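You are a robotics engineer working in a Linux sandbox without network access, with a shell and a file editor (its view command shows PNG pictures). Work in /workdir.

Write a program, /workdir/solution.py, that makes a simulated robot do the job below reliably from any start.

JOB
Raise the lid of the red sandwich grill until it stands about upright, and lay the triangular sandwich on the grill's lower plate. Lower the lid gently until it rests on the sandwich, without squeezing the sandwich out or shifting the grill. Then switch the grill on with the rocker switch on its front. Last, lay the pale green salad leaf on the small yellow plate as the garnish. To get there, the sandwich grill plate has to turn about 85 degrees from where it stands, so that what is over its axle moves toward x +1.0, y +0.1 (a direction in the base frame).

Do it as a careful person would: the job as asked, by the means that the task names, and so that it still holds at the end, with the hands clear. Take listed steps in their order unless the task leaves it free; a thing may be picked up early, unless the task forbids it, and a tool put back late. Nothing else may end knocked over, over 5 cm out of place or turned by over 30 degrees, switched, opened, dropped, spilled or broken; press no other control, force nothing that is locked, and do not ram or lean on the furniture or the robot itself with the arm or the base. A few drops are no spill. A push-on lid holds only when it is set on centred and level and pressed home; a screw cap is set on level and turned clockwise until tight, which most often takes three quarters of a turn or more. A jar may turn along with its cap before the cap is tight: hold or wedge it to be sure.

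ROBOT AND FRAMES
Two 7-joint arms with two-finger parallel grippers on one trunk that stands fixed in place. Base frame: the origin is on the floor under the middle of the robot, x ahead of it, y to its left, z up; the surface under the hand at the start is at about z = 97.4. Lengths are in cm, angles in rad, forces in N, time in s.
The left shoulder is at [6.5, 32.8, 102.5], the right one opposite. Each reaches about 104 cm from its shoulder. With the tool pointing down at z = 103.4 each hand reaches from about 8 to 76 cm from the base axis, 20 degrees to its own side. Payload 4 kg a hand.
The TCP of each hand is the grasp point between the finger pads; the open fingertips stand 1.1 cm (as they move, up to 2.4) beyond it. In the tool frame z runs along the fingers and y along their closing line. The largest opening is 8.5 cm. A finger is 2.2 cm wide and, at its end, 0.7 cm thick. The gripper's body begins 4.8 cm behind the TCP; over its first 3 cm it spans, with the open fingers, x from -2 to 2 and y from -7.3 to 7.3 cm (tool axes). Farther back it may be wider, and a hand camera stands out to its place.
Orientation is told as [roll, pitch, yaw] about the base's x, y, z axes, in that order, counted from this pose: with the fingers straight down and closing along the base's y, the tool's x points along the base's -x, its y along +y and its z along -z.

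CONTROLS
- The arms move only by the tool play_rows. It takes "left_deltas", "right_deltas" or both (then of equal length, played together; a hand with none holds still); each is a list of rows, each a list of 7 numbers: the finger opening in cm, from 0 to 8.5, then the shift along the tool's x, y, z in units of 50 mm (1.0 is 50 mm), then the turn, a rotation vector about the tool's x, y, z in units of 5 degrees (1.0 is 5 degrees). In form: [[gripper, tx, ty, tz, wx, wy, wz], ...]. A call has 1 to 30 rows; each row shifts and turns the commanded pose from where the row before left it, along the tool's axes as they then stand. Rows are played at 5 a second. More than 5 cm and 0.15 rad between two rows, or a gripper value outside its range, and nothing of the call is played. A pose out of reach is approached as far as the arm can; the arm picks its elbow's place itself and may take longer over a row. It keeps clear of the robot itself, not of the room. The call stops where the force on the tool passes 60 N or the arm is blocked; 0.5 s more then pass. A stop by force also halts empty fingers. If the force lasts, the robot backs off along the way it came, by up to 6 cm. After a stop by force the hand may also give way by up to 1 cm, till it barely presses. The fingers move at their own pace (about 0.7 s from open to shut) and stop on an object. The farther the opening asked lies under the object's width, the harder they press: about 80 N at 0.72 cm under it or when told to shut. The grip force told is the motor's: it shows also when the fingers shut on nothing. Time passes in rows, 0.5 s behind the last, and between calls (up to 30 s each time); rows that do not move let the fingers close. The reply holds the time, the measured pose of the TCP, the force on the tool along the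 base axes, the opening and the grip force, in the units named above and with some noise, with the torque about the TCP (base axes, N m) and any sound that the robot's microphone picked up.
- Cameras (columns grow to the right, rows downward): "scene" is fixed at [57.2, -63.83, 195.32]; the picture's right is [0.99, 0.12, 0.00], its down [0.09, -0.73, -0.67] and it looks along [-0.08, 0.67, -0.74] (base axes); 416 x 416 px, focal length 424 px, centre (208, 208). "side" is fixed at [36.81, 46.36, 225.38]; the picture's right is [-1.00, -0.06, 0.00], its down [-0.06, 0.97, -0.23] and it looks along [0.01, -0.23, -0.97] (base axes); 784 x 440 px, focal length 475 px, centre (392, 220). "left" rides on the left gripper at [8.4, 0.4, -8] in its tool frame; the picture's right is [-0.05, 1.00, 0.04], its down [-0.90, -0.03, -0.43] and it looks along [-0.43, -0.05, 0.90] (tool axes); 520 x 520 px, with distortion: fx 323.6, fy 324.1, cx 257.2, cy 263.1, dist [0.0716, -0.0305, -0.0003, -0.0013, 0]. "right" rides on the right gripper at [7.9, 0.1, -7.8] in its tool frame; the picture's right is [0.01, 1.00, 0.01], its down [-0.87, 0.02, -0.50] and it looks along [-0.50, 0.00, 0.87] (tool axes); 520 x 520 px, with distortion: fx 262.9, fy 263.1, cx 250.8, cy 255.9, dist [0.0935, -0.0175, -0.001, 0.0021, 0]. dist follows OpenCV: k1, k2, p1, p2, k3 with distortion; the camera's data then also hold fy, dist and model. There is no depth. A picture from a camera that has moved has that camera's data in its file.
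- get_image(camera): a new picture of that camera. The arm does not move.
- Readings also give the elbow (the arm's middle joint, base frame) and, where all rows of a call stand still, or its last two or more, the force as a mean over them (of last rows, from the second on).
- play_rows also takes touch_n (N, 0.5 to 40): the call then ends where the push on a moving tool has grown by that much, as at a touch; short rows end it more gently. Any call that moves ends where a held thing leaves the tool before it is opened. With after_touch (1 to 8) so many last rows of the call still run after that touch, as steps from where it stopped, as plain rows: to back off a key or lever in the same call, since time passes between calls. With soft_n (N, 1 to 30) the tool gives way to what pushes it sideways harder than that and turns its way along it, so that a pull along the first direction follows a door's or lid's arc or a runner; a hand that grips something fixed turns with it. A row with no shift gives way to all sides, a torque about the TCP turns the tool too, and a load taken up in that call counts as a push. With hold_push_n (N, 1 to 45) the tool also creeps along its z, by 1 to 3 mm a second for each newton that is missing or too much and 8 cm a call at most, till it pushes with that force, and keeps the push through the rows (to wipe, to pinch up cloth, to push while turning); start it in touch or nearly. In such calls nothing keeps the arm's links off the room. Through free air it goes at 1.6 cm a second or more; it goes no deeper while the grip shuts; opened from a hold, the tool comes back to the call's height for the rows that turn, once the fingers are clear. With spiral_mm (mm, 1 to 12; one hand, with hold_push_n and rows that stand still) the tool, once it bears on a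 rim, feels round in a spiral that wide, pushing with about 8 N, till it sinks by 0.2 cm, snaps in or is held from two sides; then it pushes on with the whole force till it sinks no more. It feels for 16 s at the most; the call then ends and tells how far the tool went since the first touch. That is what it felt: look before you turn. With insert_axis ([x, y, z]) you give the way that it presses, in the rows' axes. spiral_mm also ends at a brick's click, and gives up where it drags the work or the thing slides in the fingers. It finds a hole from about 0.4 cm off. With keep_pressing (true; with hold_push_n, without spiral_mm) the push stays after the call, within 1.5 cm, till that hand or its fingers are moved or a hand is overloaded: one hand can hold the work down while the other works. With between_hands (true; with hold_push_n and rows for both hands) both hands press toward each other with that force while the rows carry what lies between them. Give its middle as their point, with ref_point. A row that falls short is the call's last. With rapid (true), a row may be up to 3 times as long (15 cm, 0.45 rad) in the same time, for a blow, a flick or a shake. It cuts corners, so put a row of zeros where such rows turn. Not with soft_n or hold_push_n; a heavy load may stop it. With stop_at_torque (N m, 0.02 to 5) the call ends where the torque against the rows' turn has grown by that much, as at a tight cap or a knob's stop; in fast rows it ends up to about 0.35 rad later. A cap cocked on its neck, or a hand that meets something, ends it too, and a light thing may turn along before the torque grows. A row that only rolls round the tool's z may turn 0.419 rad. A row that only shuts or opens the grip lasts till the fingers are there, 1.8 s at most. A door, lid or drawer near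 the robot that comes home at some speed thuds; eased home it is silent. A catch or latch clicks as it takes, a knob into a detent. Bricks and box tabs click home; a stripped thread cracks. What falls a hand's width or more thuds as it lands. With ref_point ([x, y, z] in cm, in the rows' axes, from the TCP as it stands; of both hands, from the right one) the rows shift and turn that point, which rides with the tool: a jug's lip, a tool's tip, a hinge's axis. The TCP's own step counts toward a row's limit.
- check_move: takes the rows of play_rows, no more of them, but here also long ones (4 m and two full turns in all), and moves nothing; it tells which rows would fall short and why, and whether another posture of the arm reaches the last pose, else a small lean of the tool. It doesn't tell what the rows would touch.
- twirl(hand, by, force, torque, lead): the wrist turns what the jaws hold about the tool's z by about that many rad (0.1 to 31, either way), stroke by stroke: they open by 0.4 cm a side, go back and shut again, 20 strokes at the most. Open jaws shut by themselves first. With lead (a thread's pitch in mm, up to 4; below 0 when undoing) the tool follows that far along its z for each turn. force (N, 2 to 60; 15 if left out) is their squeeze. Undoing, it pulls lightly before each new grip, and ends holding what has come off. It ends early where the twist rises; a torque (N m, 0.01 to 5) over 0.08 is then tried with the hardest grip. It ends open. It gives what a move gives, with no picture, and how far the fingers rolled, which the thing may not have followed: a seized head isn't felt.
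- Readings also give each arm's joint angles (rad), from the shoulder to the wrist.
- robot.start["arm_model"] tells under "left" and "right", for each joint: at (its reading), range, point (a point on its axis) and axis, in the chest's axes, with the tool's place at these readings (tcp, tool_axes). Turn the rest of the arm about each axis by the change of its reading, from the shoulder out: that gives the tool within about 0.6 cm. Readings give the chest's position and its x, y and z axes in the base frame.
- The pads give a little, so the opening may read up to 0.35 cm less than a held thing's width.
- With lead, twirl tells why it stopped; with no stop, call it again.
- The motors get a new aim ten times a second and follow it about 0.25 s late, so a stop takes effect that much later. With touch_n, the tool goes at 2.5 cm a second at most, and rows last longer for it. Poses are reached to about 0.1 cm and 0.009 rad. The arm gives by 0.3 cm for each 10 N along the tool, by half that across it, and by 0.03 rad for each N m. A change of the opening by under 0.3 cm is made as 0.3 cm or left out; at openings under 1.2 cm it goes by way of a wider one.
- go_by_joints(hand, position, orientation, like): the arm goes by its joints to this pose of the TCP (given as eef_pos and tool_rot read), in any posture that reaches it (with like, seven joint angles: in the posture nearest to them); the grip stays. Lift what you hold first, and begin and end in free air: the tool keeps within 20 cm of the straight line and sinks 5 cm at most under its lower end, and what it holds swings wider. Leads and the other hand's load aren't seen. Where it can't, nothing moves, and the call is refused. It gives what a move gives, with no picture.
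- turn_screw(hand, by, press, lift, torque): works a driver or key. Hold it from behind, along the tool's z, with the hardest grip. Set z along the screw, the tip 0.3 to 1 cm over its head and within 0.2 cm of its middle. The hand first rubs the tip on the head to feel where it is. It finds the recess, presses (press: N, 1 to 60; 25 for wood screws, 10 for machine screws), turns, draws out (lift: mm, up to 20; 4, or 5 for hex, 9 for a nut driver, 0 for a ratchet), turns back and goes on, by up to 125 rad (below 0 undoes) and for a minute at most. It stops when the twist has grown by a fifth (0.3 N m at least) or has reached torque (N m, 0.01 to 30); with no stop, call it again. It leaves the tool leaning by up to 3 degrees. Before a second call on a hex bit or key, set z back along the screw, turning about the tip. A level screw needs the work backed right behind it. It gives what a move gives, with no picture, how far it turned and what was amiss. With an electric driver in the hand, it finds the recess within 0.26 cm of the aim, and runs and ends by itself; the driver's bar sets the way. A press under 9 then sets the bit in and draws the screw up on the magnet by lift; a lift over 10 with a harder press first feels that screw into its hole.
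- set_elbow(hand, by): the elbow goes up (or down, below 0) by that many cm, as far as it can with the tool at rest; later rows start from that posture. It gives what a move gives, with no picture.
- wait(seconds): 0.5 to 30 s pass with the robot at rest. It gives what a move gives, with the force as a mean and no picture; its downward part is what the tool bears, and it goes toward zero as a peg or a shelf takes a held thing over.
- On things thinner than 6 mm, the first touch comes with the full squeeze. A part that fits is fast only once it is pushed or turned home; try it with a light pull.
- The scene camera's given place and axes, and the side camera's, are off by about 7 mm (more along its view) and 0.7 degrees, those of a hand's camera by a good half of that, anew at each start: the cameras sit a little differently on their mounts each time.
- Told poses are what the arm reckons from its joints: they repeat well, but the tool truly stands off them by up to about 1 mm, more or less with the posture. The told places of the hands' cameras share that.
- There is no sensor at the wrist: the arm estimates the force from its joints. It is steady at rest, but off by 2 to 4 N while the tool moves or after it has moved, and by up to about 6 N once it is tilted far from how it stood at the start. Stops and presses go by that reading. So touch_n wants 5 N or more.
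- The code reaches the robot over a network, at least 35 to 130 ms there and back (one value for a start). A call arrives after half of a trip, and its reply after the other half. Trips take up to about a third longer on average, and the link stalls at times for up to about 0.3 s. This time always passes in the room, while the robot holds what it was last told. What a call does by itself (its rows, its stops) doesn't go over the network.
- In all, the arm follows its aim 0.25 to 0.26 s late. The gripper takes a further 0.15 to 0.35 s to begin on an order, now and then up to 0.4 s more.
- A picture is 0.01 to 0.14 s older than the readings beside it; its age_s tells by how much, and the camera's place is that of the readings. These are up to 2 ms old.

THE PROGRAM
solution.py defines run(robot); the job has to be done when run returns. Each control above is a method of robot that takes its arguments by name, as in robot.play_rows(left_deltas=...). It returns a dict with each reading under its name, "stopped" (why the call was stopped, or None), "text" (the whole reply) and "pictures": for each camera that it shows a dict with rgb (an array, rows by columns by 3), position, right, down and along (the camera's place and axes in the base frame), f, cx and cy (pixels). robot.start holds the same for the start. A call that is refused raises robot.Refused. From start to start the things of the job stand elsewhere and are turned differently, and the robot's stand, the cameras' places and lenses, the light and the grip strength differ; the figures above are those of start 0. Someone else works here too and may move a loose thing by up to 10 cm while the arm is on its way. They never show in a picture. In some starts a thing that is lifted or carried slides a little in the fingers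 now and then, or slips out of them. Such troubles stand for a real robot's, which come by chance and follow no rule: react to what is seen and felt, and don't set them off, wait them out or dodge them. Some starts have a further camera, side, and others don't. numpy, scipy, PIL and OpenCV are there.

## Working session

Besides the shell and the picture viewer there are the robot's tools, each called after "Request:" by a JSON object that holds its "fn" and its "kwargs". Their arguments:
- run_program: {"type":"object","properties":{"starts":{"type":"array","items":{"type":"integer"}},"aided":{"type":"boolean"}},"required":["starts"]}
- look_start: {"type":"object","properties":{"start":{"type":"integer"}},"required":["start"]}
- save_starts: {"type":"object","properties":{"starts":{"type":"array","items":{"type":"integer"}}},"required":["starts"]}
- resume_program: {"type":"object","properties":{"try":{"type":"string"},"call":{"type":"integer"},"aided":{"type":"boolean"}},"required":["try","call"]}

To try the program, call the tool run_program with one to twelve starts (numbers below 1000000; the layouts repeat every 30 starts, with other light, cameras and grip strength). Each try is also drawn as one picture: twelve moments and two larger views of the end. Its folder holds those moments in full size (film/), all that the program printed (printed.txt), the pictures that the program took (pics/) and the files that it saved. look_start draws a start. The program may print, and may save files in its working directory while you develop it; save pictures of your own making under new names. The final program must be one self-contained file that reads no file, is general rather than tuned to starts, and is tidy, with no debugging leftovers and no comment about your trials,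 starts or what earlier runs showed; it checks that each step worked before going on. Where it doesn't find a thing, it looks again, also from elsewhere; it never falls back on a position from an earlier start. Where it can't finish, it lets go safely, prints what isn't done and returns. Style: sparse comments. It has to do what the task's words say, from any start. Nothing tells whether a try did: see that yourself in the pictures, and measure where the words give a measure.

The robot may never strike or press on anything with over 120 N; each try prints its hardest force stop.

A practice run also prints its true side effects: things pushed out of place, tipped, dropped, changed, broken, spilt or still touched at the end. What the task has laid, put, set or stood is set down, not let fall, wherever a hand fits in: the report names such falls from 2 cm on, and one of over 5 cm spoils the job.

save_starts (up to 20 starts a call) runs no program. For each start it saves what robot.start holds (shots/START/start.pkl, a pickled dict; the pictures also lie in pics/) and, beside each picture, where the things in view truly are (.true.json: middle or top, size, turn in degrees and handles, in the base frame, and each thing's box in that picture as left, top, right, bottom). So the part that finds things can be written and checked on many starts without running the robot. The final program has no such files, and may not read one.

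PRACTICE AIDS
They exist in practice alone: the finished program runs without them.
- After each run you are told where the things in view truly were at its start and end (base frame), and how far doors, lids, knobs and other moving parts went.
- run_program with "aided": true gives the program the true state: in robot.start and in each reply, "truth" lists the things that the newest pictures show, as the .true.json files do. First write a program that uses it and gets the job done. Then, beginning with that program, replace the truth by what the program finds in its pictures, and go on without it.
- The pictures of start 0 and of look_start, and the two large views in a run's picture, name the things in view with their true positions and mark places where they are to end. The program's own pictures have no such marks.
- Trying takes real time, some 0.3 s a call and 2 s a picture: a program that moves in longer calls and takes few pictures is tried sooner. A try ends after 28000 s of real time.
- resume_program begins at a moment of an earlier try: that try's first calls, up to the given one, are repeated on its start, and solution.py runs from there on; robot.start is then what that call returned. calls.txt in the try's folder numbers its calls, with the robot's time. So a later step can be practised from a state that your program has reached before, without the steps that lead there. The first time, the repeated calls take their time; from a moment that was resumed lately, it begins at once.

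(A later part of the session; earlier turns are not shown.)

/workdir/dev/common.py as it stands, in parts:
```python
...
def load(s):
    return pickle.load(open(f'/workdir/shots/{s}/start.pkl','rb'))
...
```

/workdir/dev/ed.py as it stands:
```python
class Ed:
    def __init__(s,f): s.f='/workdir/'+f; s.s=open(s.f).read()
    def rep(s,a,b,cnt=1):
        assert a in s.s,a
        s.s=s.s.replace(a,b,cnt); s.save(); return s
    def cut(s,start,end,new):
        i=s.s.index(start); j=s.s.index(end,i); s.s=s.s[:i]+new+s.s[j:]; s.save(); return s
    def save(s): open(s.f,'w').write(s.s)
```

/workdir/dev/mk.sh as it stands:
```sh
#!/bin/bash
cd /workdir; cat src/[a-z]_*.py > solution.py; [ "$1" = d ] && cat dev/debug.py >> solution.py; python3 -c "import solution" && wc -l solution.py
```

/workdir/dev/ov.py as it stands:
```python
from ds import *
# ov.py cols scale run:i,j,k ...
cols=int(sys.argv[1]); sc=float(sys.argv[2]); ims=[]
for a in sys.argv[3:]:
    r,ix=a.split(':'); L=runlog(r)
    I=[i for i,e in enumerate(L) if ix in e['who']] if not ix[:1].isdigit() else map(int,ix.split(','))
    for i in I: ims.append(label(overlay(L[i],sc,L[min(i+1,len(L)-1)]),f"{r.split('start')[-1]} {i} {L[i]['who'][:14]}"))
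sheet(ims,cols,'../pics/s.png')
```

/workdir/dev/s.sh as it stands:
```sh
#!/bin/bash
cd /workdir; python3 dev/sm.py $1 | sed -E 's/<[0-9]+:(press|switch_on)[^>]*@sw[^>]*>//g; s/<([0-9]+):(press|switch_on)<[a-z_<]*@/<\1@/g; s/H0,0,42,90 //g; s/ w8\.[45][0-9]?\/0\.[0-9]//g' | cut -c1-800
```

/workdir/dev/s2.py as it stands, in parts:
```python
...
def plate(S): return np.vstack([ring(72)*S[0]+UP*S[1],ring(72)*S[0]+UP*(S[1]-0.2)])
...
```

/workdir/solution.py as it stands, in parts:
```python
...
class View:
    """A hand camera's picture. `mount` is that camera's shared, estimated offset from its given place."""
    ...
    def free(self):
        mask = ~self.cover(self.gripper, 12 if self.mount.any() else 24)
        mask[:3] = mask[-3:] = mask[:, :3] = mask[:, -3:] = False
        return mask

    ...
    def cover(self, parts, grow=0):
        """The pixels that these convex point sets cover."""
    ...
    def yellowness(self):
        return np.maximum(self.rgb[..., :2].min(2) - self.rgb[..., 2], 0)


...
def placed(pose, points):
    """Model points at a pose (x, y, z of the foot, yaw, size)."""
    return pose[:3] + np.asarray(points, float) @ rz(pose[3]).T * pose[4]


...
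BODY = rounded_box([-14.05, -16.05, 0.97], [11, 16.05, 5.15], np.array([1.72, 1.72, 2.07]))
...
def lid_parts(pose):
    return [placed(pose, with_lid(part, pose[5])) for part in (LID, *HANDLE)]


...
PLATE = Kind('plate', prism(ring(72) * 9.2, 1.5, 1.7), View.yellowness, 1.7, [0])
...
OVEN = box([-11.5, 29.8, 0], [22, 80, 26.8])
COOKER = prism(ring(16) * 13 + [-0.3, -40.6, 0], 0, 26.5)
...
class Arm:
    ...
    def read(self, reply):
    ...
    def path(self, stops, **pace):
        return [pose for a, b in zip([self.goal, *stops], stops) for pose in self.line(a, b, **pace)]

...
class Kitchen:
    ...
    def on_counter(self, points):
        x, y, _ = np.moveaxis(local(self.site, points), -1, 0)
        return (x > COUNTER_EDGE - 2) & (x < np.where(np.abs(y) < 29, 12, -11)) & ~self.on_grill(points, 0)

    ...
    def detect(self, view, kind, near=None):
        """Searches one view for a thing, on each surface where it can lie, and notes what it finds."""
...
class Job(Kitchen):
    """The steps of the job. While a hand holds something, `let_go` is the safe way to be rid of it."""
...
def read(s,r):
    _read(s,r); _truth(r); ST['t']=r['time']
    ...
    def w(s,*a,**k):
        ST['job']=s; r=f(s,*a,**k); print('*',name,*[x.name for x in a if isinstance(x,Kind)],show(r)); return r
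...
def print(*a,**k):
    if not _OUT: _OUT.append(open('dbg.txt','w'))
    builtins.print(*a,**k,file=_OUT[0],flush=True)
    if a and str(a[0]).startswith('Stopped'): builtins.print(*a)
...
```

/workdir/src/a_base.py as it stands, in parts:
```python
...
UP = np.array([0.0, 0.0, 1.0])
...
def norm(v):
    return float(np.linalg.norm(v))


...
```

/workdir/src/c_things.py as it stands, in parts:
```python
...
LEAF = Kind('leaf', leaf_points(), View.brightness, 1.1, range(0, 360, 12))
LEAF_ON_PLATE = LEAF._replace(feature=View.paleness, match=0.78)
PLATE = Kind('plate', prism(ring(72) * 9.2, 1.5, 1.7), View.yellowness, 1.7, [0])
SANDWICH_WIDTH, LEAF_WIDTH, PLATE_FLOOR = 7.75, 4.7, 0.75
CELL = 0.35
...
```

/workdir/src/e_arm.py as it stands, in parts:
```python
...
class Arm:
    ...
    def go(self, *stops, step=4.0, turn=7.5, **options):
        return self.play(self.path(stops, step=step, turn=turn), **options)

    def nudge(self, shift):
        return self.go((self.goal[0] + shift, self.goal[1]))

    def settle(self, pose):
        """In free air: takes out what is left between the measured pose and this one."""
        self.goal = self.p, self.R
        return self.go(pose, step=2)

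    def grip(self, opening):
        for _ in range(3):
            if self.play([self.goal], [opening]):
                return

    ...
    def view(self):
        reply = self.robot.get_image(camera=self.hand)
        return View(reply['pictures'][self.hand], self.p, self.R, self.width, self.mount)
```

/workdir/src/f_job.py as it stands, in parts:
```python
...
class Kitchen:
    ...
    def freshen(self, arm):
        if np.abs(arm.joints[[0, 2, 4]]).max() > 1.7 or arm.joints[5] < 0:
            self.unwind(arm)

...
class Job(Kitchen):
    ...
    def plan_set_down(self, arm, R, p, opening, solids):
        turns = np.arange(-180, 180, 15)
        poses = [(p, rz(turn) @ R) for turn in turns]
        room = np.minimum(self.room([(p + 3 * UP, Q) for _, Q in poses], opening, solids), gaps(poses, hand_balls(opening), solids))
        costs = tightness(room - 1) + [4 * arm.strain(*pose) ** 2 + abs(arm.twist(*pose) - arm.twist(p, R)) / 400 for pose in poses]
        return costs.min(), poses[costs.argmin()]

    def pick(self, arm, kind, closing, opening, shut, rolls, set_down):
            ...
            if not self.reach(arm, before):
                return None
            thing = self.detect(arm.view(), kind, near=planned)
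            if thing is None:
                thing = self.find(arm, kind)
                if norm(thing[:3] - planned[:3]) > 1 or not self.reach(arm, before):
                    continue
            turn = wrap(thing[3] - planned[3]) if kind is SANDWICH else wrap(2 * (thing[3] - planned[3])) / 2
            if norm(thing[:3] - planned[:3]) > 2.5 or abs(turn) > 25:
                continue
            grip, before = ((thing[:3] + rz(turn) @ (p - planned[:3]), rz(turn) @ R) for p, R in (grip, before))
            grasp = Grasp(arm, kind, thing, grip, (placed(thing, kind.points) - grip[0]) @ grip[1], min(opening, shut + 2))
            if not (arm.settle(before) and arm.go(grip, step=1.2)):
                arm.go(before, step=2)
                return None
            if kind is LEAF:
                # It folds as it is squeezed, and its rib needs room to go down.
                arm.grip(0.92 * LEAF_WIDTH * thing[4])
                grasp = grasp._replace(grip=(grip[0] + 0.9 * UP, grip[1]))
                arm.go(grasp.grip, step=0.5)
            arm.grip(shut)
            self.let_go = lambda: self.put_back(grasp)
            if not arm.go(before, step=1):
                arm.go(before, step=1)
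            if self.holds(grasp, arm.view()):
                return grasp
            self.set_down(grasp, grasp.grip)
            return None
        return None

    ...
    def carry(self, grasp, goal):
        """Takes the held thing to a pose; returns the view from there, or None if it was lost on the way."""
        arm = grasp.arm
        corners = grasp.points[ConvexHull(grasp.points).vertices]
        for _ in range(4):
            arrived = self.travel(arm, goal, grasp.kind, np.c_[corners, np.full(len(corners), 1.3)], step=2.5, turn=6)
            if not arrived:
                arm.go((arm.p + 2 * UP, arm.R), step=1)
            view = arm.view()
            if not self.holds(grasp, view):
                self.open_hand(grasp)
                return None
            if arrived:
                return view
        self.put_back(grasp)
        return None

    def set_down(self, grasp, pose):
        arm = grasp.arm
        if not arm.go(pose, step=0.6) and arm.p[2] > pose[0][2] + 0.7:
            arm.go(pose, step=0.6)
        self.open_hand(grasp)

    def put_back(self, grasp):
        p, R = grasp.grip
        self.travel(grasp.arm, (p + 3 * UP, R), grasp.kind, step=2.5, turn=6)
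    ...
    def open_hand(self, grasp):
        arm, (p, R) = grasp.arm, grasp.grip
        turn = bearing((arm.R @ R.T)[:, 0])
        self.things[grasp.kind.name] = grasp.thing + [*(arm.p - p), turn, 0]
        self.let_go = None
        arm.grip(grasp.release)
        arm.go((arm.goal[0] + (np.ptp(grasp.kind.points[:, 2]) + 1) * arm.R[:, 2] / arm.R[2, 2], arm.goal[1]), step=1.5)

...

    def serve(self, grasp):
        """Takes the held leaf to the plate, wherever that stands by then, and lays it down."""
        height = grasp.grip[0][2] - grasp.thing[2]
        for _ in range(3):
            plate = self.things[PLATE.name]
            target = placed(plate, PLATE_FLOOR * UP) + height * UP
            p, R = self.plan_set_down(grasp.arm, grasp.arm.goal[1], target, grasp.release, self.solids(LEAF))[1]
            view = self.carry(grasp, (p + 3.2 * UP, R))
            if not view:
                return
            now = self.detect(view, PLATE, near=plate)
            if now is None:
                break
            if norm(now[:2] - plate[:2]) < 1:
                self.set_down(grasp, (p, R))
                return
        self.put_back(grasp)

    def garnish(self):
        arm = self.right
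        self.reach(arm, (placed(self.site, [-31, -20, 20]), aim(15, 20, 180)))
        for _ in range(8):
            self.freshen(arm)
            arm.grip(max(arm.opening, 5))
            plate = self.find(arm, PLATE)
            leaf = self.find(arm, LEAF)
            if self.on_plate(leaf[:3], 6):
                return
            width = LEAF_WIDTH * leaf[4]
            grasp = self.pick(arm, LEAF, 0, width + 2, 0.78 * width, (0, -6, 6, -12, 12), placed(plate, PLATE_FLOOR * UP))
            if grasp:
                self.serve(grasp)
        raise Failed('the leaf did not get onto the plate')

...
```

```bash
cd /workdir/dev && python3 ov.py 4 0.75 033_start84:24,25,26,27 033_start55:25,26,27 033_start8:24; cat ../src/b_view.py
```

```text
# ---------------------------------------------------------------- pictures

MOUNT_SIGMA = np.array([0.25, 0.25, 0.5, 0.004, 0.004, 0.004])


def tip_reach(opening):
    """How far the fingertips stand beyond the TCP."""
    return float(np.interp(opening, [0, 2, 4, 5.5, 7, 8.5], [2.4, 2.36, 2.18, 1.93, 1.58, 1.1]))


def gripper_parts(opening):
    half, tip = opening / 2, tip_reach(opening)
    parts = [np.vstack([box([-2, -3, -8], [2, 3, -6.3]), box([-3.8, -3, -9], [3.8, 3, -7.5])])]
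    for side in ([1, 1, 1], [1, -1, 1]):
        pad = box([-1.1, half, tip - 3.8], [1.1, half + 0.9, tip])
        joint = box([-1.9, half + 0.4, tip - 5.4], [1.9, half + 2.9, tip - 3.7])
        root = box([-2, 1, -9], [2, 7.3, -6.5])
        parts += [np.vstack([pad, box([-0.8, half, tip - 4], [0.8, half + 2, tip - 3])]) * side,
                  np.vstack([joint, root]) * side]
    return parts


class View:
    """A hand camera's picture. `mount` is that camera's shared, estimated offset from its given place."""

    def __init__(self, picture, p, R, opening, mount):
        self.rgb = np.asarray(picture['rgb'], np.float32)
        self.focal = np.array([picture['f'], picture.get('fy', picture['f'])], float)
        self.centre = np.array([picture['cx'], picture['cy']], float) - 0.5
        self.dist = np.array(picture.get('dist', np.zeros(5)), float)
        self.place = np.array(picture['position'], float)
        self.axes = np.array([picture['right'], picture['down'], picture['along']], float).T
        self.mount = mount
        self.gripper = [p + part @ R.T for part in gripper_parts(opening)]

    def free(self):
        mask = ~self.cover(self.gripper, 12 if self.mount.any() else 24)
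        mask[:3] = mask[-3:] = mask[:, :3] = mask[:, -3:] = False
        return mask

    def frame(self, mount=None):
        mount = self.mount if mount is None else mount
        return self.place + self.axes @ mount[:3], self.axes @ Rot.from_rotvec(mount[3:]).as_matrix()

    def flat(self, points, mount=None):
        eye, axes = self.frame(mount)
        q = (np.atleast_2d(points) - eye) @ axes
        return q[:, :2] / np.maximum(q[:, 2:], 0.5)

    def pixels(self, points, mount=None):
        x, y = self.flat(points, mount).T
        k1, k2, p1, p2, k3 = self.dist
        r = x * x + y * y
        fade = np.minimum(1, 2.2 / np.maximum(r, 1e-9))
        gain = np.polyval([k3, k2, k1, 1], r * fade)
        u = x * gain + fade * (2 * p1 * x * y + p2 * (r + 2 * x * x))
        v = y * gain + fade * (2 * p2 * x * y + p1 * (r + 2 * y * y))
        return np.c_[u, v] * self.focal + self.centre

    def rays(self, uv):
        flat = cv2.undistortPoints(((np.atleast_2d(uv) - self.centre) / self.focal)[:, None], np.eye(3), self.dist)
        d = np.c_[flat[:, 0], np.ones(len(flat))] @ self.frame()[1].T
        return d / np.linalg.norm(d, axis=1, keepdims=True)

    def cover(self, parts, grow=0):
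        """The pixels that these convex point sets cover."""
        mask = np.zeros(self.rgb.shape[:2], np.uint8)
        for part in parts:
            i, j, w = self.outline(part, 25)
            uv = self.pixels(part[i] + (part[j] - part[i]) * w)
            cv2.fillPoly(mask, [np.round(uv).astype(np.int32)], 1)
        if grow:
            mask = cv2.dilate(mask, disc(grow))
        return mask > 0

    def outline(self, part, spacing):
        """Samples along a convex point set's silhouette, each as two indices and a weight."""
        flat = self.flat(part) * self.focal
        i = cv2.convexHull(flat.astype(np.float32), returnPoints=False)[:, 0]
        j = np.roll(i, -1)
        counts = np.clip(np.ceil(np.linalg.norm(flat[j] - flat[i], axis=1) / spacing), 1, 60).astype(int)
        w = np.concatenate([np.arange(n) / n for n in counts])
        return np.repeat(i, counts), np.repeat(j, counts), w[:, None]

    def redness(self):
        r, g, b = np.moveaxis(self.rgb, 2, 0)
        return np.maximum(r - 1.25 * np.maximum(g, b), 0)

    def brightness(self):
        return 110 * np.log1p(self.rgb[..., :2].max(2) / 50)

    def paleness(self):
        return np.maximum(self.rgb @ np.float32([-0.72, 1, 0.5]), 0)

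    def yellowness(self):
        return np.maximum(self.rgb[..., :2].min(2) - self.rgb[..., 2], 0)


def disc(radius):
    return cv2.getStructuringElement(cv2.MORPH_ELLIPSE, (2 * radius + 1,) * 2)


def sample(image, uv):
    uv = np.asarray(uv, np.float32)
    grid = uv if uv.ndim == 3 else uv[:, None]
    values = cv2.remap(np.asarray(image, np.float32), grid[..., 0], grid[..., 1], cv2.INTER_LINEAR)
    return values if uv.ndim == 3 else values[:, 0]


def silhouette_edges(view, image, part, hidden, reach):
    """Where the image falls off, going outward across the part's expected silhouette."""
    i, j, w = view.outline(part, 1)
    uv = view.pixels(part[i] + (part[j] - part[i]) * w)
    run = np.cumsum(np.linalg.norm(uv - np.roll(uv, 1, 0), axis=1))
    tangent = np.roll(uv, -2, 0) - np.roll(uv, 2, 0)
    pick = np.unique((run // 5).astype(int), return_index=True)[1]
    i, j, w, uv, tangent = i[pick], j[pick], w[pick], uv[pick], tangent[pick]
    normal = tangent[:, ::-1] * [1, -1] / np.maximum(np.linalg.norm(tangent, axis=1, keepdims=True), 1e-9)
    normal *= np.sign(np.sum(normal * (uv - uv.mean(0))))
    steps = np.arange(-reach - 3, reach + 4)
    line = uv[:, None] + normal[:, None] * steps[:, None]
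    seen = sample(~hidden, line) > 0.99
    profile = cv2.GaussianBlur(sample(image, line), (5, 1), 0.9)
    inner, outer = profile[:, :-4], profile[:, 4:]
    fall = (profile[:, 1:-3] - profile[:, 3:-1]) * (seen[:, :-4] & seen[:, 4:])
    merit = fall * np.clip(1 - outer / np.maximum(inner, 1), 0, 1) * (1 - 0.4 * (steps[2:-2] / (reach + 1)) ** 2)
    at = merit[:, 1:-1].argmax(1) + 1
    n = np.arange(len(at))
    a, b, c = fall[n, at - 1], fall[n, at], fall[n, at + 1]
    shift = steps[at + 2] + np.clip(0.5 * (c - a) / np.maximum(2 * b - a - c, 1e-6), -1, 1)
    visible = seen[:, reach + 1] & seen[:, reach + 5]
    good = visible & (b > 9) & (outer[n, at] < 0.75 * inner[n, at])
    return (i[good], j[good], w[good], (uv + normal * shift[:, None])[good], normal[good]), visible


def fit_outline(views, feature, shape, guess, sigma, reaches=(16, 8, 4), calibrate=False):
    """Fits shape(x) -> (convex parts, things in front) to the views.

    Returns x, the share of the visible outline that matches, and the share that is visible.
    With `calibrate`, the views' shared camera mount is estimated along with it.
    """
    guess, sigma = np.array(guess, float), np.array(sigma, float)
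    images = [feature(v) for v in views]
    n = len(guess)
    z = np.r_[np.zeros(n), views[0].mount / MOUNT_SIGMA] if calibrate else np.zeros(n)

    def errors(z, edges):
        parts = shape(guess + sigma * z[:n])[0]
        mount = z[n:] * MOUNT_SIGMA if calibrate else None
        return np.concatenate([
            np.sum((view.pixels(parts[m][i] * (1 - w) + parts[m][j] * w, mount) - uv) * normal, axis=1)
            for view, m, (i, j, w, uv, normal) in edges])

    def cost(z, edges, width):
        e = errors(z, edges)
        return np.r_[0.5 * np.sign(e) * width * np.sqrt(np.log1p((e / width) ** 2)), z]

    for reach in reaches:
        parts, screens = shape(guess + sigma * z[:n])
        edges, visible = [], []
        for view, image in zip(views, images):
            screened = view.cover(screens, 2 + reach // 2) | ~view.free()
            for m, part in enumerate(parts):
                found, seen = silhouette_edges(view, image, part, screened | view.cover(parts[:m] + parts[m + 1:], 1), reach)
                edges.append((view, m, found))
                visible.extend(seen)
        if sum(len(e[2][0]) for e in edges) < 12:
            return guess, 0.0, 0.0
        z = least_squares(cost, z, args=(edges, reach / 4), max_nfev=12).x
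    match = np.sum(1 / (1 + (errors(z, edges) / 2.5) ** 4)) / max(sum(visible), 1)
    if calibrate and match > 0.5:
        views[0].mount[:] = z[n:] * MOUNT_SIGMA
    return guess + sigma * z[:n], float(match), float(np.mean(visible))
```

View /workdir/pics/s.png

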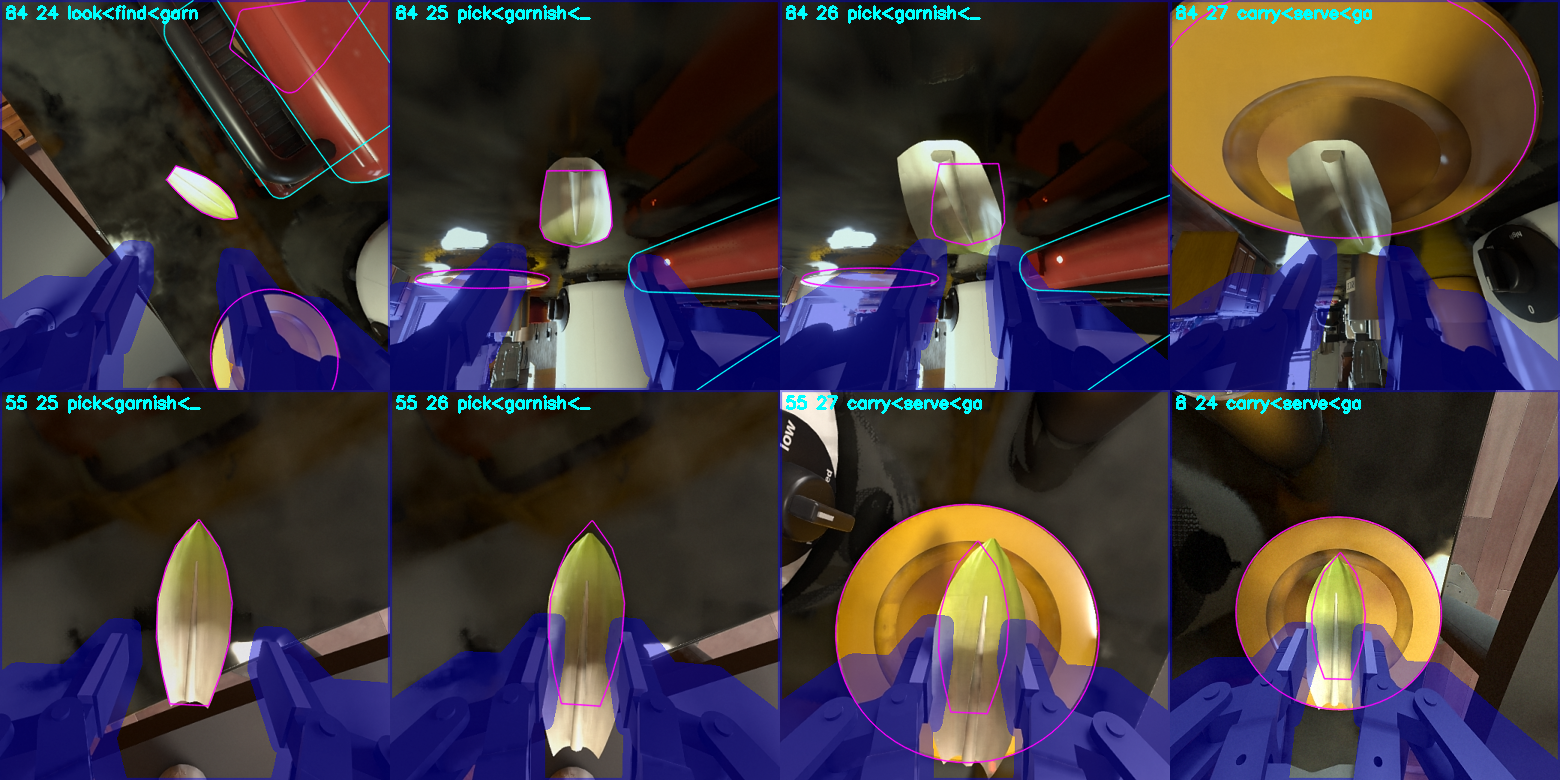

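```bash
cd /workdir; dev/mk.sh; python3 - <<'E'
import pickle,numpy as np,sys
sys.path.insert(0,'.')
from solution import *
e=pickle.load(open('runs/033_start84/log.pkl','rb'))[27]
v=View(e['pic'],e['p'],e['R'],e['w'],e['mount'])
for n,p in [('oven',placed(e['site'],OVEN)),('cooker',placed(e['site'],COOKER)),('body',placed(e['grill'],BODY))]+[('lid',x) for x in lid_parts(e['grill'])]:
    print(n,v.cover([p]).mean().round(2),((p-v.place)@v.axes[:,2]).max().round(1))
E
for d in runs/02[4-9]* runs/030* runs/033*; do python3 - $d <<'E'
import sys,re,os
d=sys.argv[1]
if not os.path.exists(d+'/dbg.txt'): sys.exit()
t=open(d+'/dbg.txt').read()
if '* switch_on' not in t: sys.exit()
t=t[t.index('* switch_on'):]
o=[]
for l in t.split('\n'):
    m=re.search(r' r (\w+)<(\w+)\S* +(SHORT )?\[(.*?)\] e .*? w(\S+) F \[(.*?)\].*?@lf\[(.*?)\]\((.*?)\)',l)
    if m: o.append('%s:%.1f/%s/t%s'%(m[1][:3]+m[2][:2],float(m[7].split(',')[2])-float(m[4].split()[2]),m[5].split('/')[1],m[8].split(',')[1]))
print(d[5:],*o[:12])
E
done
```

```text
1298 solution.py
oven 0.0 -32.5
cooker 0.1 33.8
body 0.0 2.6
lid 0.0 -1.2
lid 0.0 -9.2
lid 0.0 -10.3
lid 0.0 -11.7
lid 0.0 -28.1
lid 0.0 -28.0
024_start41 picga:-2.6/0.6/t0 gripi:-2.8/0.6/t0 picga:-2.9/1.2/t0 traca:-2.9/1.1/t0 setse:-2.9/0.0/t0 griop:-3.1/0.0/t2
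024_start42 gripi:-2.1/2.3/t0 picga:-2.0/0.5/t6 gripi:-2.3/2.6/t19 picga:-2.3/2.2/t20 traca:-2.3/2.2/t11 setse:-2.0/2.1/t11 griop:-3.0/0.0/t2
024_start43 gripi:-1.9/0.4/t1 picga:-1.9/0.3/t3 gripi:-2.3/0.4/t5 picga:-2.3/0.8/t5 traca:-2.3/0.6/t5 setse:-2.4/0.4/t5 griop:-3.2/0.1/t2
024_start44 gripi:-2.2/4.2/t0 picga:-2.3/0.5/t0 gripi:-2.6/0.4/t0 picga:-2.6/0.9/t0 traca:-2.7/0.7/t0 setse:-2.6/0.0/t0 griop:-3.0/0.0/t2
024_start45 gripi:-2.0/1.4/t0 picga:-2.0/0.4/t3 gripi:-2.1/0.3/t3 picga:-2.1/0.8/t3 traca:-2.0/0.2/t3 setse:-2.1/0.8/t3 griop:-3.0/0.6/t3
024_start46 gripi:-1.8/0.2/t3 picga:-2.0/0.6/t10 gripi:-2.3/1.4/t19 picga:-2.3/0.8/t20 traca:-2.3/1.0/t20 setse:-2.2/0.7/t20 griop:-3.0/0.1/t2
024_start48 picga:-2.5/0.7/t0 gripi:-2.7/1.1/t0 picga:-2.8/1.2/t0 traca:-2.8/0.5/t0 setse:-2.7/0.2/t1 griop:-3.2/0.1/t2
025_start49 gripi:-2.2/6.6/t0 picga:-2.3/0.2/t2 gripi:-2.5/0.6/t2 picga:-2.6/0.7/t2 traca:-2.6/0.8/t2 setse:-2.5/1.0/t2 griop:-2.9/0.1/t2
025_start51 gripi:-2.0/0.8/t0 picga:-2.1/0.2/t4 gripi:-2.6/1.1/t10 picga:-2.5/0.9/t10 traca:-2.5/1.1/t11 setse:-2.5/1.0/t10 griop:-2.9/0.2/t2
025_start53 gripi:-2.1/0.5/t0 picga:-2.1/0.1/t2 gripi:-2.4/0.5/t4 picga:-2.4/0.8/t4 traca:-2.4/0.9/t3 setse:-2.4/1.3/t3 griop:-3.1/0.0/t2
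025_start56 picga:-2.3/0.0/t0 gripi:-2.5/0.3/t0 picga:-2.7/0.9/t0 traca:-2.7/0.6/t0 setse:-2.6/1.0/t1 griop:-2.9/0.0/t2
025_start57 gripi:-2.1/0.3/t2 picga:-2.2/0.3/t3 gripi:-2.6/0.8/t8 picga:-2.6/0.7/t8 traca:-2.6/1.1/t8 setse:-2.4/1.1/t8 griop:-3.1/0.0/t2
025_start67 gripi:-2.3/2.4/t0 picga:-2.3/0.8/t6 gripi:-2.5/0.8/t8 picga:-2.5/0.7/t8 traca:-2.5/1.0/t8 setse:-2.4/0.5/t8 griop:-3.4/0.2/t3
027_start55
028_start50
029_start55 gripi:-1.5/0.1/t0 picga:-1.5/0.2/t0 gripi:-2.1/0.8/t1 picga:-2.0/0.9/t1 traca:-2.0/0.7/t2 setse:-2.0/0.3/t2 griop:-3.1/0.1/t2
029_start6 picga:-2.6/0.1/t22 gripi:-2.6/0.1/t19 picga:-5.2/0.0/t0 traca:-6.8/0.1/t0 setse:-3.6/0.1/t0 griop:-3.6/0.1/t0 opese:-5.7/0.0/t0 tralo:-21.1/0.1/t0 picga:-2.1/0.1/t0 gripi:-2.5/0.3/t1 picga:-2.4/0.9/t1 traca:-2.4/0.6/t1
029_start61 picga:-2.7/1.0/t4 gripi:-2.8/2.0/t0 picga:-3.0/0.8/t11 traca:-3.1/1.3/t10 setse:-2.9/1.9/t3
029_start68 picga:-2.3/0.6/t0 gripi:-2.6/0.9/t0 picga:-2.6/0.3/t0 traca:-2.6/0.9/t0 setse:-2.6/0.7/t0 griop:-2.9/0.0/t2
029_start70 gripi:-2.2/1.5/t0 picga:-2.3/0.0/t1 gripi:-2.5/1.1/t2 picga:-2.5/0.7/t2 traca:-2.6/0.7/t2 setse:-2.5/0.7/t2 griop:-3.1/0.1/t3
029_start84 picga:-2.5/0.3/t0 gripi:-2.8/2.2/t0 picga:-3.1/0.6/t6 traca:-3.1/0.8/t6 trapu:-3.1/0.3/t5 setpu:-3.0/5.0/t0 griop:-3.5/0.0/t0 gripi:-2.4/2.8/t0 picga:-2.5/0.3/t0 gripi:-2.9/2.3/t0 picga:-3.0/1.0/t7 picga:-3.1/1.0/t7
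030_start55 gripi:-1.7/0.1/t1 gripi:-1.5/0.4/t1 picga:-1.6/0.0/t1 gripi:-2.1/0.2/t0 picga:-2.0/1.0/t0 traca:-2.0/0.8/t1 setse:-2.0/0.9/t1 griop:-3.0/0.1/t2
030_start62 gripi:-2.3/1.9/t0 picga:-2.3/0.2/t0 gripi:-2.8/1.4/t0 picga:-2.8/0.7/t0 traca:-2.8/0.9/t4 setse:-2.9/0.7/t5 griop:-3.1/0.0/t2
030_start63 gripi:-2.1/0.9/t1 picga:-2.2/0.4/t1 gripi:-2.7/1.3/t1 picga:-2.8/1.3/t1 traca:-3.1/1.0/t2 setse:-3.0/0.7/t2 griop:-3.2/0.1/t2
030_start64 gripi:-2.0/1.2/t0 picga:-2.1/0.3/t8 gripi:-2.4/1.1/t12 picga:-2.5/0.4/t12 traca:-2.4/1.1/t12 setse:-2.4/0.6/t12 griop:-3.1/0.0/t2
030_start65 gripi:-2.1/0.4/t0 picga:-2.3/0.4/t6 gripi:-2.5/1.1/t11 picga:-2.5/1.0/t11 traca:-2.5/1.3/t10 setse:-2.5/1.2/t10 griop:-3.2/0.0/t2
033_start29 gripi:-2.2/5.0/t0 gripi:-2.5/6.1/t0 picga:-2.6/1.3/t3 traca:-2.7/1.9/t3 setse:-2.7/1.8/t4 griop:-2.8/0.1/t1
033_start3 gripi:-1.9/1.8/t0 picga:-2.0/0.4/t11 gripi:-2.3/1.2/t22 picga:-2.4/1.0/t12 traca:-2.4/0.5/t12 setse:-2.3/1.5/t12 griop:-2.9/0.0/t2
033_start50 gripi:-1.9/1.2/t0 picga:-2.0/0.2/t6 gripi:-2.3/0.6/t10 picga:-2.3/0.7/t10 traca:-2.2/1.0/t10 setse:-2.3/0.3/t10 griop:-3.1/0.0/t2
033_start55 gripi:-1.5/1.0/t1 picga:-1.4/0.7/t1 gripi:-1.9/1.0/t1 picga:-1.9/0.6/t1 traca:-0.7/0.8/t17 setse:-0.7/0.3/t16 griop:-3.1/0.0/t2
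033_start8 picga:-2.4/0.5/t0 gripi:-2.7/0.9/t0 picga:-2.7/0.7/t0 traca:-2.6/0.8/t1 carse:-2.7/0.5/t1 traca:-2.7/1.3/t1 setse:-2.6/0.9/t1 griop:-2.9/0.0/t2
033_start84 picga:-2.7/0.2/t1 gripi:-3.1/2.5/t0 picga:-3.3/0.5/t6 traca:-3.3/0.3/t6 trapu:-3.3/0.1/t5 setpu:-3.2/4.0/t0 griop:-3.6/0.1/t0 picga:-2.6/0.2/t0 gripi:-3.1/1.3/t0 picga:-3.3/0.8/t7 traca:-3.3/0.6/t7 trapu:-3.3/0.9/t7
```

```bash
cd /workdir && python3 - <<'E'
import pickle,numpy as np,sys
sys.path.insert(0,'.'); sys.path.insert(0,'dev')
import solution as S, common
from solution import *
np.set_printoptions(precision=2,suppress=True)
class Rb: start=common.load(0)
J=Job(Rb)
e=pickle.load(open('runs/033_start84/log.pkl','rb'))[27]
v=View(e['pic'],e['p'],e['R'],e['w'],e['mount'])
J.grill,J.site,J.things=e['grill'],e['site'],dict(e['things'])
fo=S.fit_outline
def f(*a,**k):
    r=fo(*a,**k); print(a[3],r); return r
S.fit_outline=f
pl=J.things['plate']; print(pl,J.on_counter(pl[:3]),v.place)
print(J.detect(v,PLATE,near=pl))
cv2.imwrite('pics/s.png',np.hstack([v.yellowness()*2,v.free()*255]))
E
```

```text
[ 34.73 -26.85  94.95   0.19   1.02] True [ 34.63 -15.48 103.97]
[ 34.73 -26.85  94.95   0.19   0.97] (array([ 34.79, -26.89,  94.95,  -0.25,   1.05]), 0.5941753397556736, 0.5836298932384342)
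None[ WARN:0@0.323] global loadsave.cpp:1063 imwrite_ Unsupported depth image for selected encoder is fallbacked to CV_8U.
```

View /workdir/pics/s.png

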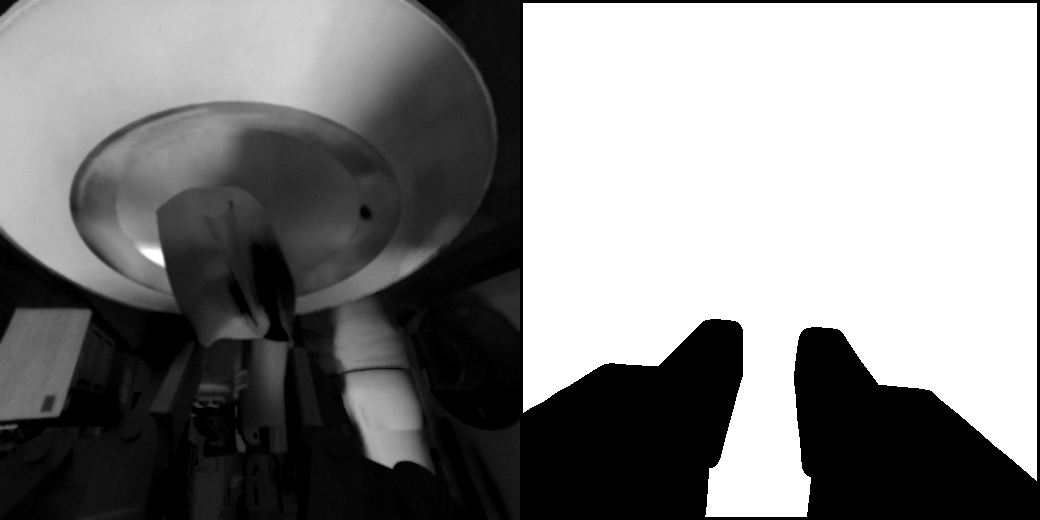

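```bash
cd /workdir && python3 - <<'E'
import sys; sys.path.insert(0,'dev')
from ed import Ed
e=Ed('src/f_job.py')
e.rep('''                arm.grip(0.92 * LEAF_WIDTH * thing[4])
                grasp = grasp._replace(grip=(grip[0] + 0.9 * UP, grip[1]))
                arm.go(grasp.grip, step=0.5)
''','''                arm.grip(LEAF_PINCHED * thing[4])
                grasp = grasp._replace(grip=(grip[0] + 0.9 * UP, grip[1]))
                arm.lift(grasp.grip, step=0.5)
''')
e.rep('''            if not arm.go(before, step=1):
                arm.go(before, step=1)
''','''            arm.lift(before, step=1)
''')
e.rep('''                arm.go((arm.p + 2 * UP, arm.R), step=1)
''','''                arm.lift((arm.p + 2 * UP * ('left the tool' not in arm.text), arm.R), step=1)
''')
e.rep('''            arm.go(pose, step=0.6)
        self.open_hand(grasp)
''','''            arm.go(pose, step=0.6)
        if grasp.kind is LEAF:
            arm.grip(LEAF_PINCHED * grasp.thing[4])
            arm.go((pose[0] - 0.75 * UP, pose[1]), step=0.4)
        self.open_hand(grasp)
''')
e.rep('''    def serve(self, grasp):
        """Takes the held leaf to the plate, wherever that stands by then, and lays it down."""
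        height''','''    def serve(self, grasp, confirm):
        """Takes the held leaf to the plate, wherever that stands by then, and lays it down.

        With `confirm`, the leaf is put back unless the plate is seen under it.
        """
        arm = grasp.arm
        height''')
e.rep("self.plan_set_down(grasp.arm, grasp.arm.goal[1], target","self.plan_set_down(arm, arm.goal[1], target")
e.rep('''            now = self.detect(view, PLATE, near=plate)
            if now is None:
                break
            if norm(now[:2] - plate[:2]) < 1:
''','''            view.gripper.append(arm.p + grasp.points @ arm.R.T)
            now = self.detect(view, PLATE, near=plate)
            if now is None and confirm:
                break
            if now is None or norm(now[:2] - plate[:2]) < 1:
''')
e.rep('''        for _ in range(8):
            self.freshen(arm)
            arm.grip(max''','''        tried = []
        for _ in range(8):
            self.freshen(arm)
            arm.grip(max''')
e.rep('''                self.serve(grasp)
''','''                self.serve(grasp, confirm=all(norm(plate[:2] - place) > 1 for place in tried))
                tried.append(plate[:2])
''')
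Ed('src/e_arm.py').rep('''    def settle(self, pose):''','''    def lift(self, pose, step):
        """Goes on even where the robot stops because a lightly held thing seems to have left the fingers."""
        return any(self.go(pose, step=step) for _ in range(3))

    def settle(self, pose):''')
c=Ed('src/c_things.py')
c.rep("SANDWICH_WIDTH, LEAF_WIDTH, PLATE_FLOOR = 7.75, 4.7, 0.75","SANDWICH_WIDTH, LEAF_WIDTH, LEAF_PINCHED, PLATE_FLOOR = 7.75, 4.7, 4.32, 0.75")
c.rep("View.yellowness, 1.7, [0])","View.yellowness, 1.7, [0], 0.6)")
E
sed -n '/def carry/,/def set_down/p' src/f_job.py; dev/mk.sh && python3 dev/smoke.py && dev/mk.sh d
grep -n "no-sa" dev/*.py dev/s.sh | head -3; sed -n '/^\* raise_lid/,/^\* load_sandwich/p' runs/033_start55/dbg.txt | sed -E 's/q \[[^]]*\]//; s/ +/ /g' | cut -c1-170 | uniq | head -40
```

```text
    def carry(self, grasp, goal):
        """Takes the held thing to a pose; returns the view from there, or None if it was lost on the way."""
        arm = grasp.arm
        corners = grasp.points[ConvexHull(grasp.points).vertices]
        for _ in range(4):
            arrived = self.travel(arm, goal, grasp.kind, np.c_[corners, np.full(len(corners), 1.3)], step=2.5, turn=6)
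            if not arrived:
                arm.lift((arm.p + 2 * UP * ('left the tool' not in arm.text), arm.R), step=1)
            view = arm.view()
            if not self.holds(grasp, view):
                self.open_hand(grasp)
                return None
            if arrived:
                return view
        self.put_back(grasp)
        return None

    def set_down(self, grasp, pose):
1311 solution.py
Stopped: the leaf did not get onto the plate. Not done: laying the leaf on the plate.
calls 168
1384 solution.py
* raise_lid None
 78 l travel<look<find<load_sand [ 36.77 39.77 119.42] e [-0.04 -0. 0.18] w8.52/0.1 F [ 2.4 -1.5 -2.6] 
 VIEW 6 look<find<load_sandwich<_r
 fit spot<detect< [ 42.05 45.01 97.08 156.53 1. ] k0.999 m1.00 v1.00 
* detect sandwich [ 42.05 45.01 97.08 156.53 1. ]
 80 l grip<pick<load_sandwich<_r [ 36.78 39.75 119.39] e [-0.03 -0.02 0.15] w8.52/0.1 F [ 2.6 -1.6 -3.5] 
* plan_grip sandwich (array([42.05, 45.01, 99.39]), 'tilt20 head-23 tw157', np.float64(3.9))
 82 l travel<pick<load_sandwich< [ 40.23 45.8 104.97] e [ 0.05 -0.02 -0.02] w8.52/0.1 F [ 1.6 0. -1.4] @sw[46.1,48.4,99.3](164.0,0)
 VIEW 7 pick<load_sandwich<_run_co @sw[46.9,49.0,99.3](165.0,0)
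 fit spot<detect< [46.72 49.34 97.08 29.67 0.97] k0.967 m0.62 v1.00 
* detect sandwich None
 85 l travel<look<find<pick<load [ 34.67 43.81 119.31] e [ 0. -0.03 0.07] w8.52/0.0 F [ 2.4 -0.6 -2.9] @sw[49.2,51.0,99.3](168.0,0)
 VIEW 8 look<find<pick<load_sandwi
 fit spot<detect< [ 49.17 51.05 97.08 168. 1. ] k0.996 m1.00 v0.94 
* detect sandwich [ 49.17 51.05 97.08 168. 1. ]
* plan_grip sandwich (array([49.17, 51.05, 99.44]), 'tilt40 head-12 tw168', np.float64(3.3))
 88 l travel<pick<load_sandwich< [ 44.56 52.06 104.89] e [-0.01 0.03 -0.15] w8.52/0.0 F [ 2.8 -2.1 -2.6] 
 VIEW 9 pick<load_sandwich<_run_co
 fit spot<detect< [ 49.12 51.02 97.08 168.04 0.99] k0.991 m1.00 v0.94 
* detect sandwich [ 49.12 51.02 97.08 168.04 0.99]
 89 l pick<load_sandwich<_run_co [ 44.54 51.88 105.06] e [ 0.02 -0.12 0.02] w8.52/0.0 F [ 3.1 -2. -2. ] 
 91 l pick<load_sandwich<_run_co [49.06 50.92 99.47] e [-0.06 -0.1 0.03] w8.52/0.6 F [ 3.1 -2.1 -2.2] @sw[49.5,52.4,99.2](None,None)
 92 l grip<pick<load_sandwich<_r [49.03 50.98 99.56] e [-0.09 -0.04 0.12] w6.96/3.5 F [ 2.9 -1.5 0.3] @sw[49.6,52.2,99.2](None,None)
 95 l pick<load_sandwich<_run_co [ 44.47 52. 105.1 ] e [-0.05 0. 0.06] w6.92/2.4 F [ 3.8 -2. -4.3] @sw[45.1,53.2,104.4](None,None)
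 VIEW 10 pick<load_sandwich<_run_co
* holds True
 101 l travel<carry<load_sandwich [ 70.88 14.82 108.85] e [0.09 0.03 0.11] w6.92/1.6 F [ 3.5 -2. -3.4] @sw[71.0,16.1,108.3](None,None)
 VIEW 11 carry<load_sandwich<_run_c
* holds True
 103 l set_down<load_sandwich<_ru [ 70.8 14.75 105.95] e [ 0.01 -0.04 0.21] w6.92/1.6 F [ 2.9 -2.6 -3.7] @sw[71.0,16.0,105.5](None,None)
 104 l grip<open_hand<set_down<lo [ 70.9 14.73 105.96] e [ 0.11 -0.06 0.22] w8.52/0.0 F [ 3.2 -3.3 -3.4] 
 106 l open_hand<set_down<load_sa [ 66.22 14.48 111.33] e [-0.01 -0.06 0.19] w8.52/0.0 F [ 3.3 -2.2 -2.9] 
 110 l travel<look<look_at_grill< [ 44.32 14.08 125.24] e [-0.03 0.01 -0.06] w8.52/0.1 F [ 2.9 -2.1 -2.7] 
 VIEW 12 look<look_at_grill<check_g
 fit refit_grill< [ 73.64 15.02 97.08 3.22 1. 100. ] k1.000 m0.88 v0.65 
 fit spot<detect< [ 70.76 14.52 103.38 183.21 0.99] k0.992 m0.99 v1.00 
 fit spot<detect< [ 70.75 14.52 103.38 183.22 0.99] k0.992 m0.99 v1.00 
* detect sandwich [ 70.76 14.52 103.38 183.21 0.99]
* load_sandwich None
```

```bash
cd /workdir && python3 - <<'E'
import sys; sys.path.insert(0,'dev')
from ed import Ed
e=Ed('src/f_job.py')
e.rep('''                arm.lift((arm.p + 2 * UP * ('left the tool' not in arm.text), arm.R), step=1)
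''','''                arm.nudge(2 * UP)
''')
e.rep("norm(thing[:3] - planned[:3]) > 2.5 or abs(turn) > 25","norm(thing[:3] - planned[:3]) > 0.8 or abs(turn) > 8")
e.rep('''        for _ in range(4):
            planned''','''        for _ in range(6):
            planned''')
E
dev/mk.sh && python3 dev/smoke.py && dev/mk.sh d; rm -rf src_bak3; cp -r src src_bak3
```

```text
1311 solution.py
Stopped: the leaf did not get onto the plate. Not done: laying the leaf on the plate.
calls 168
1384 solution.py
```

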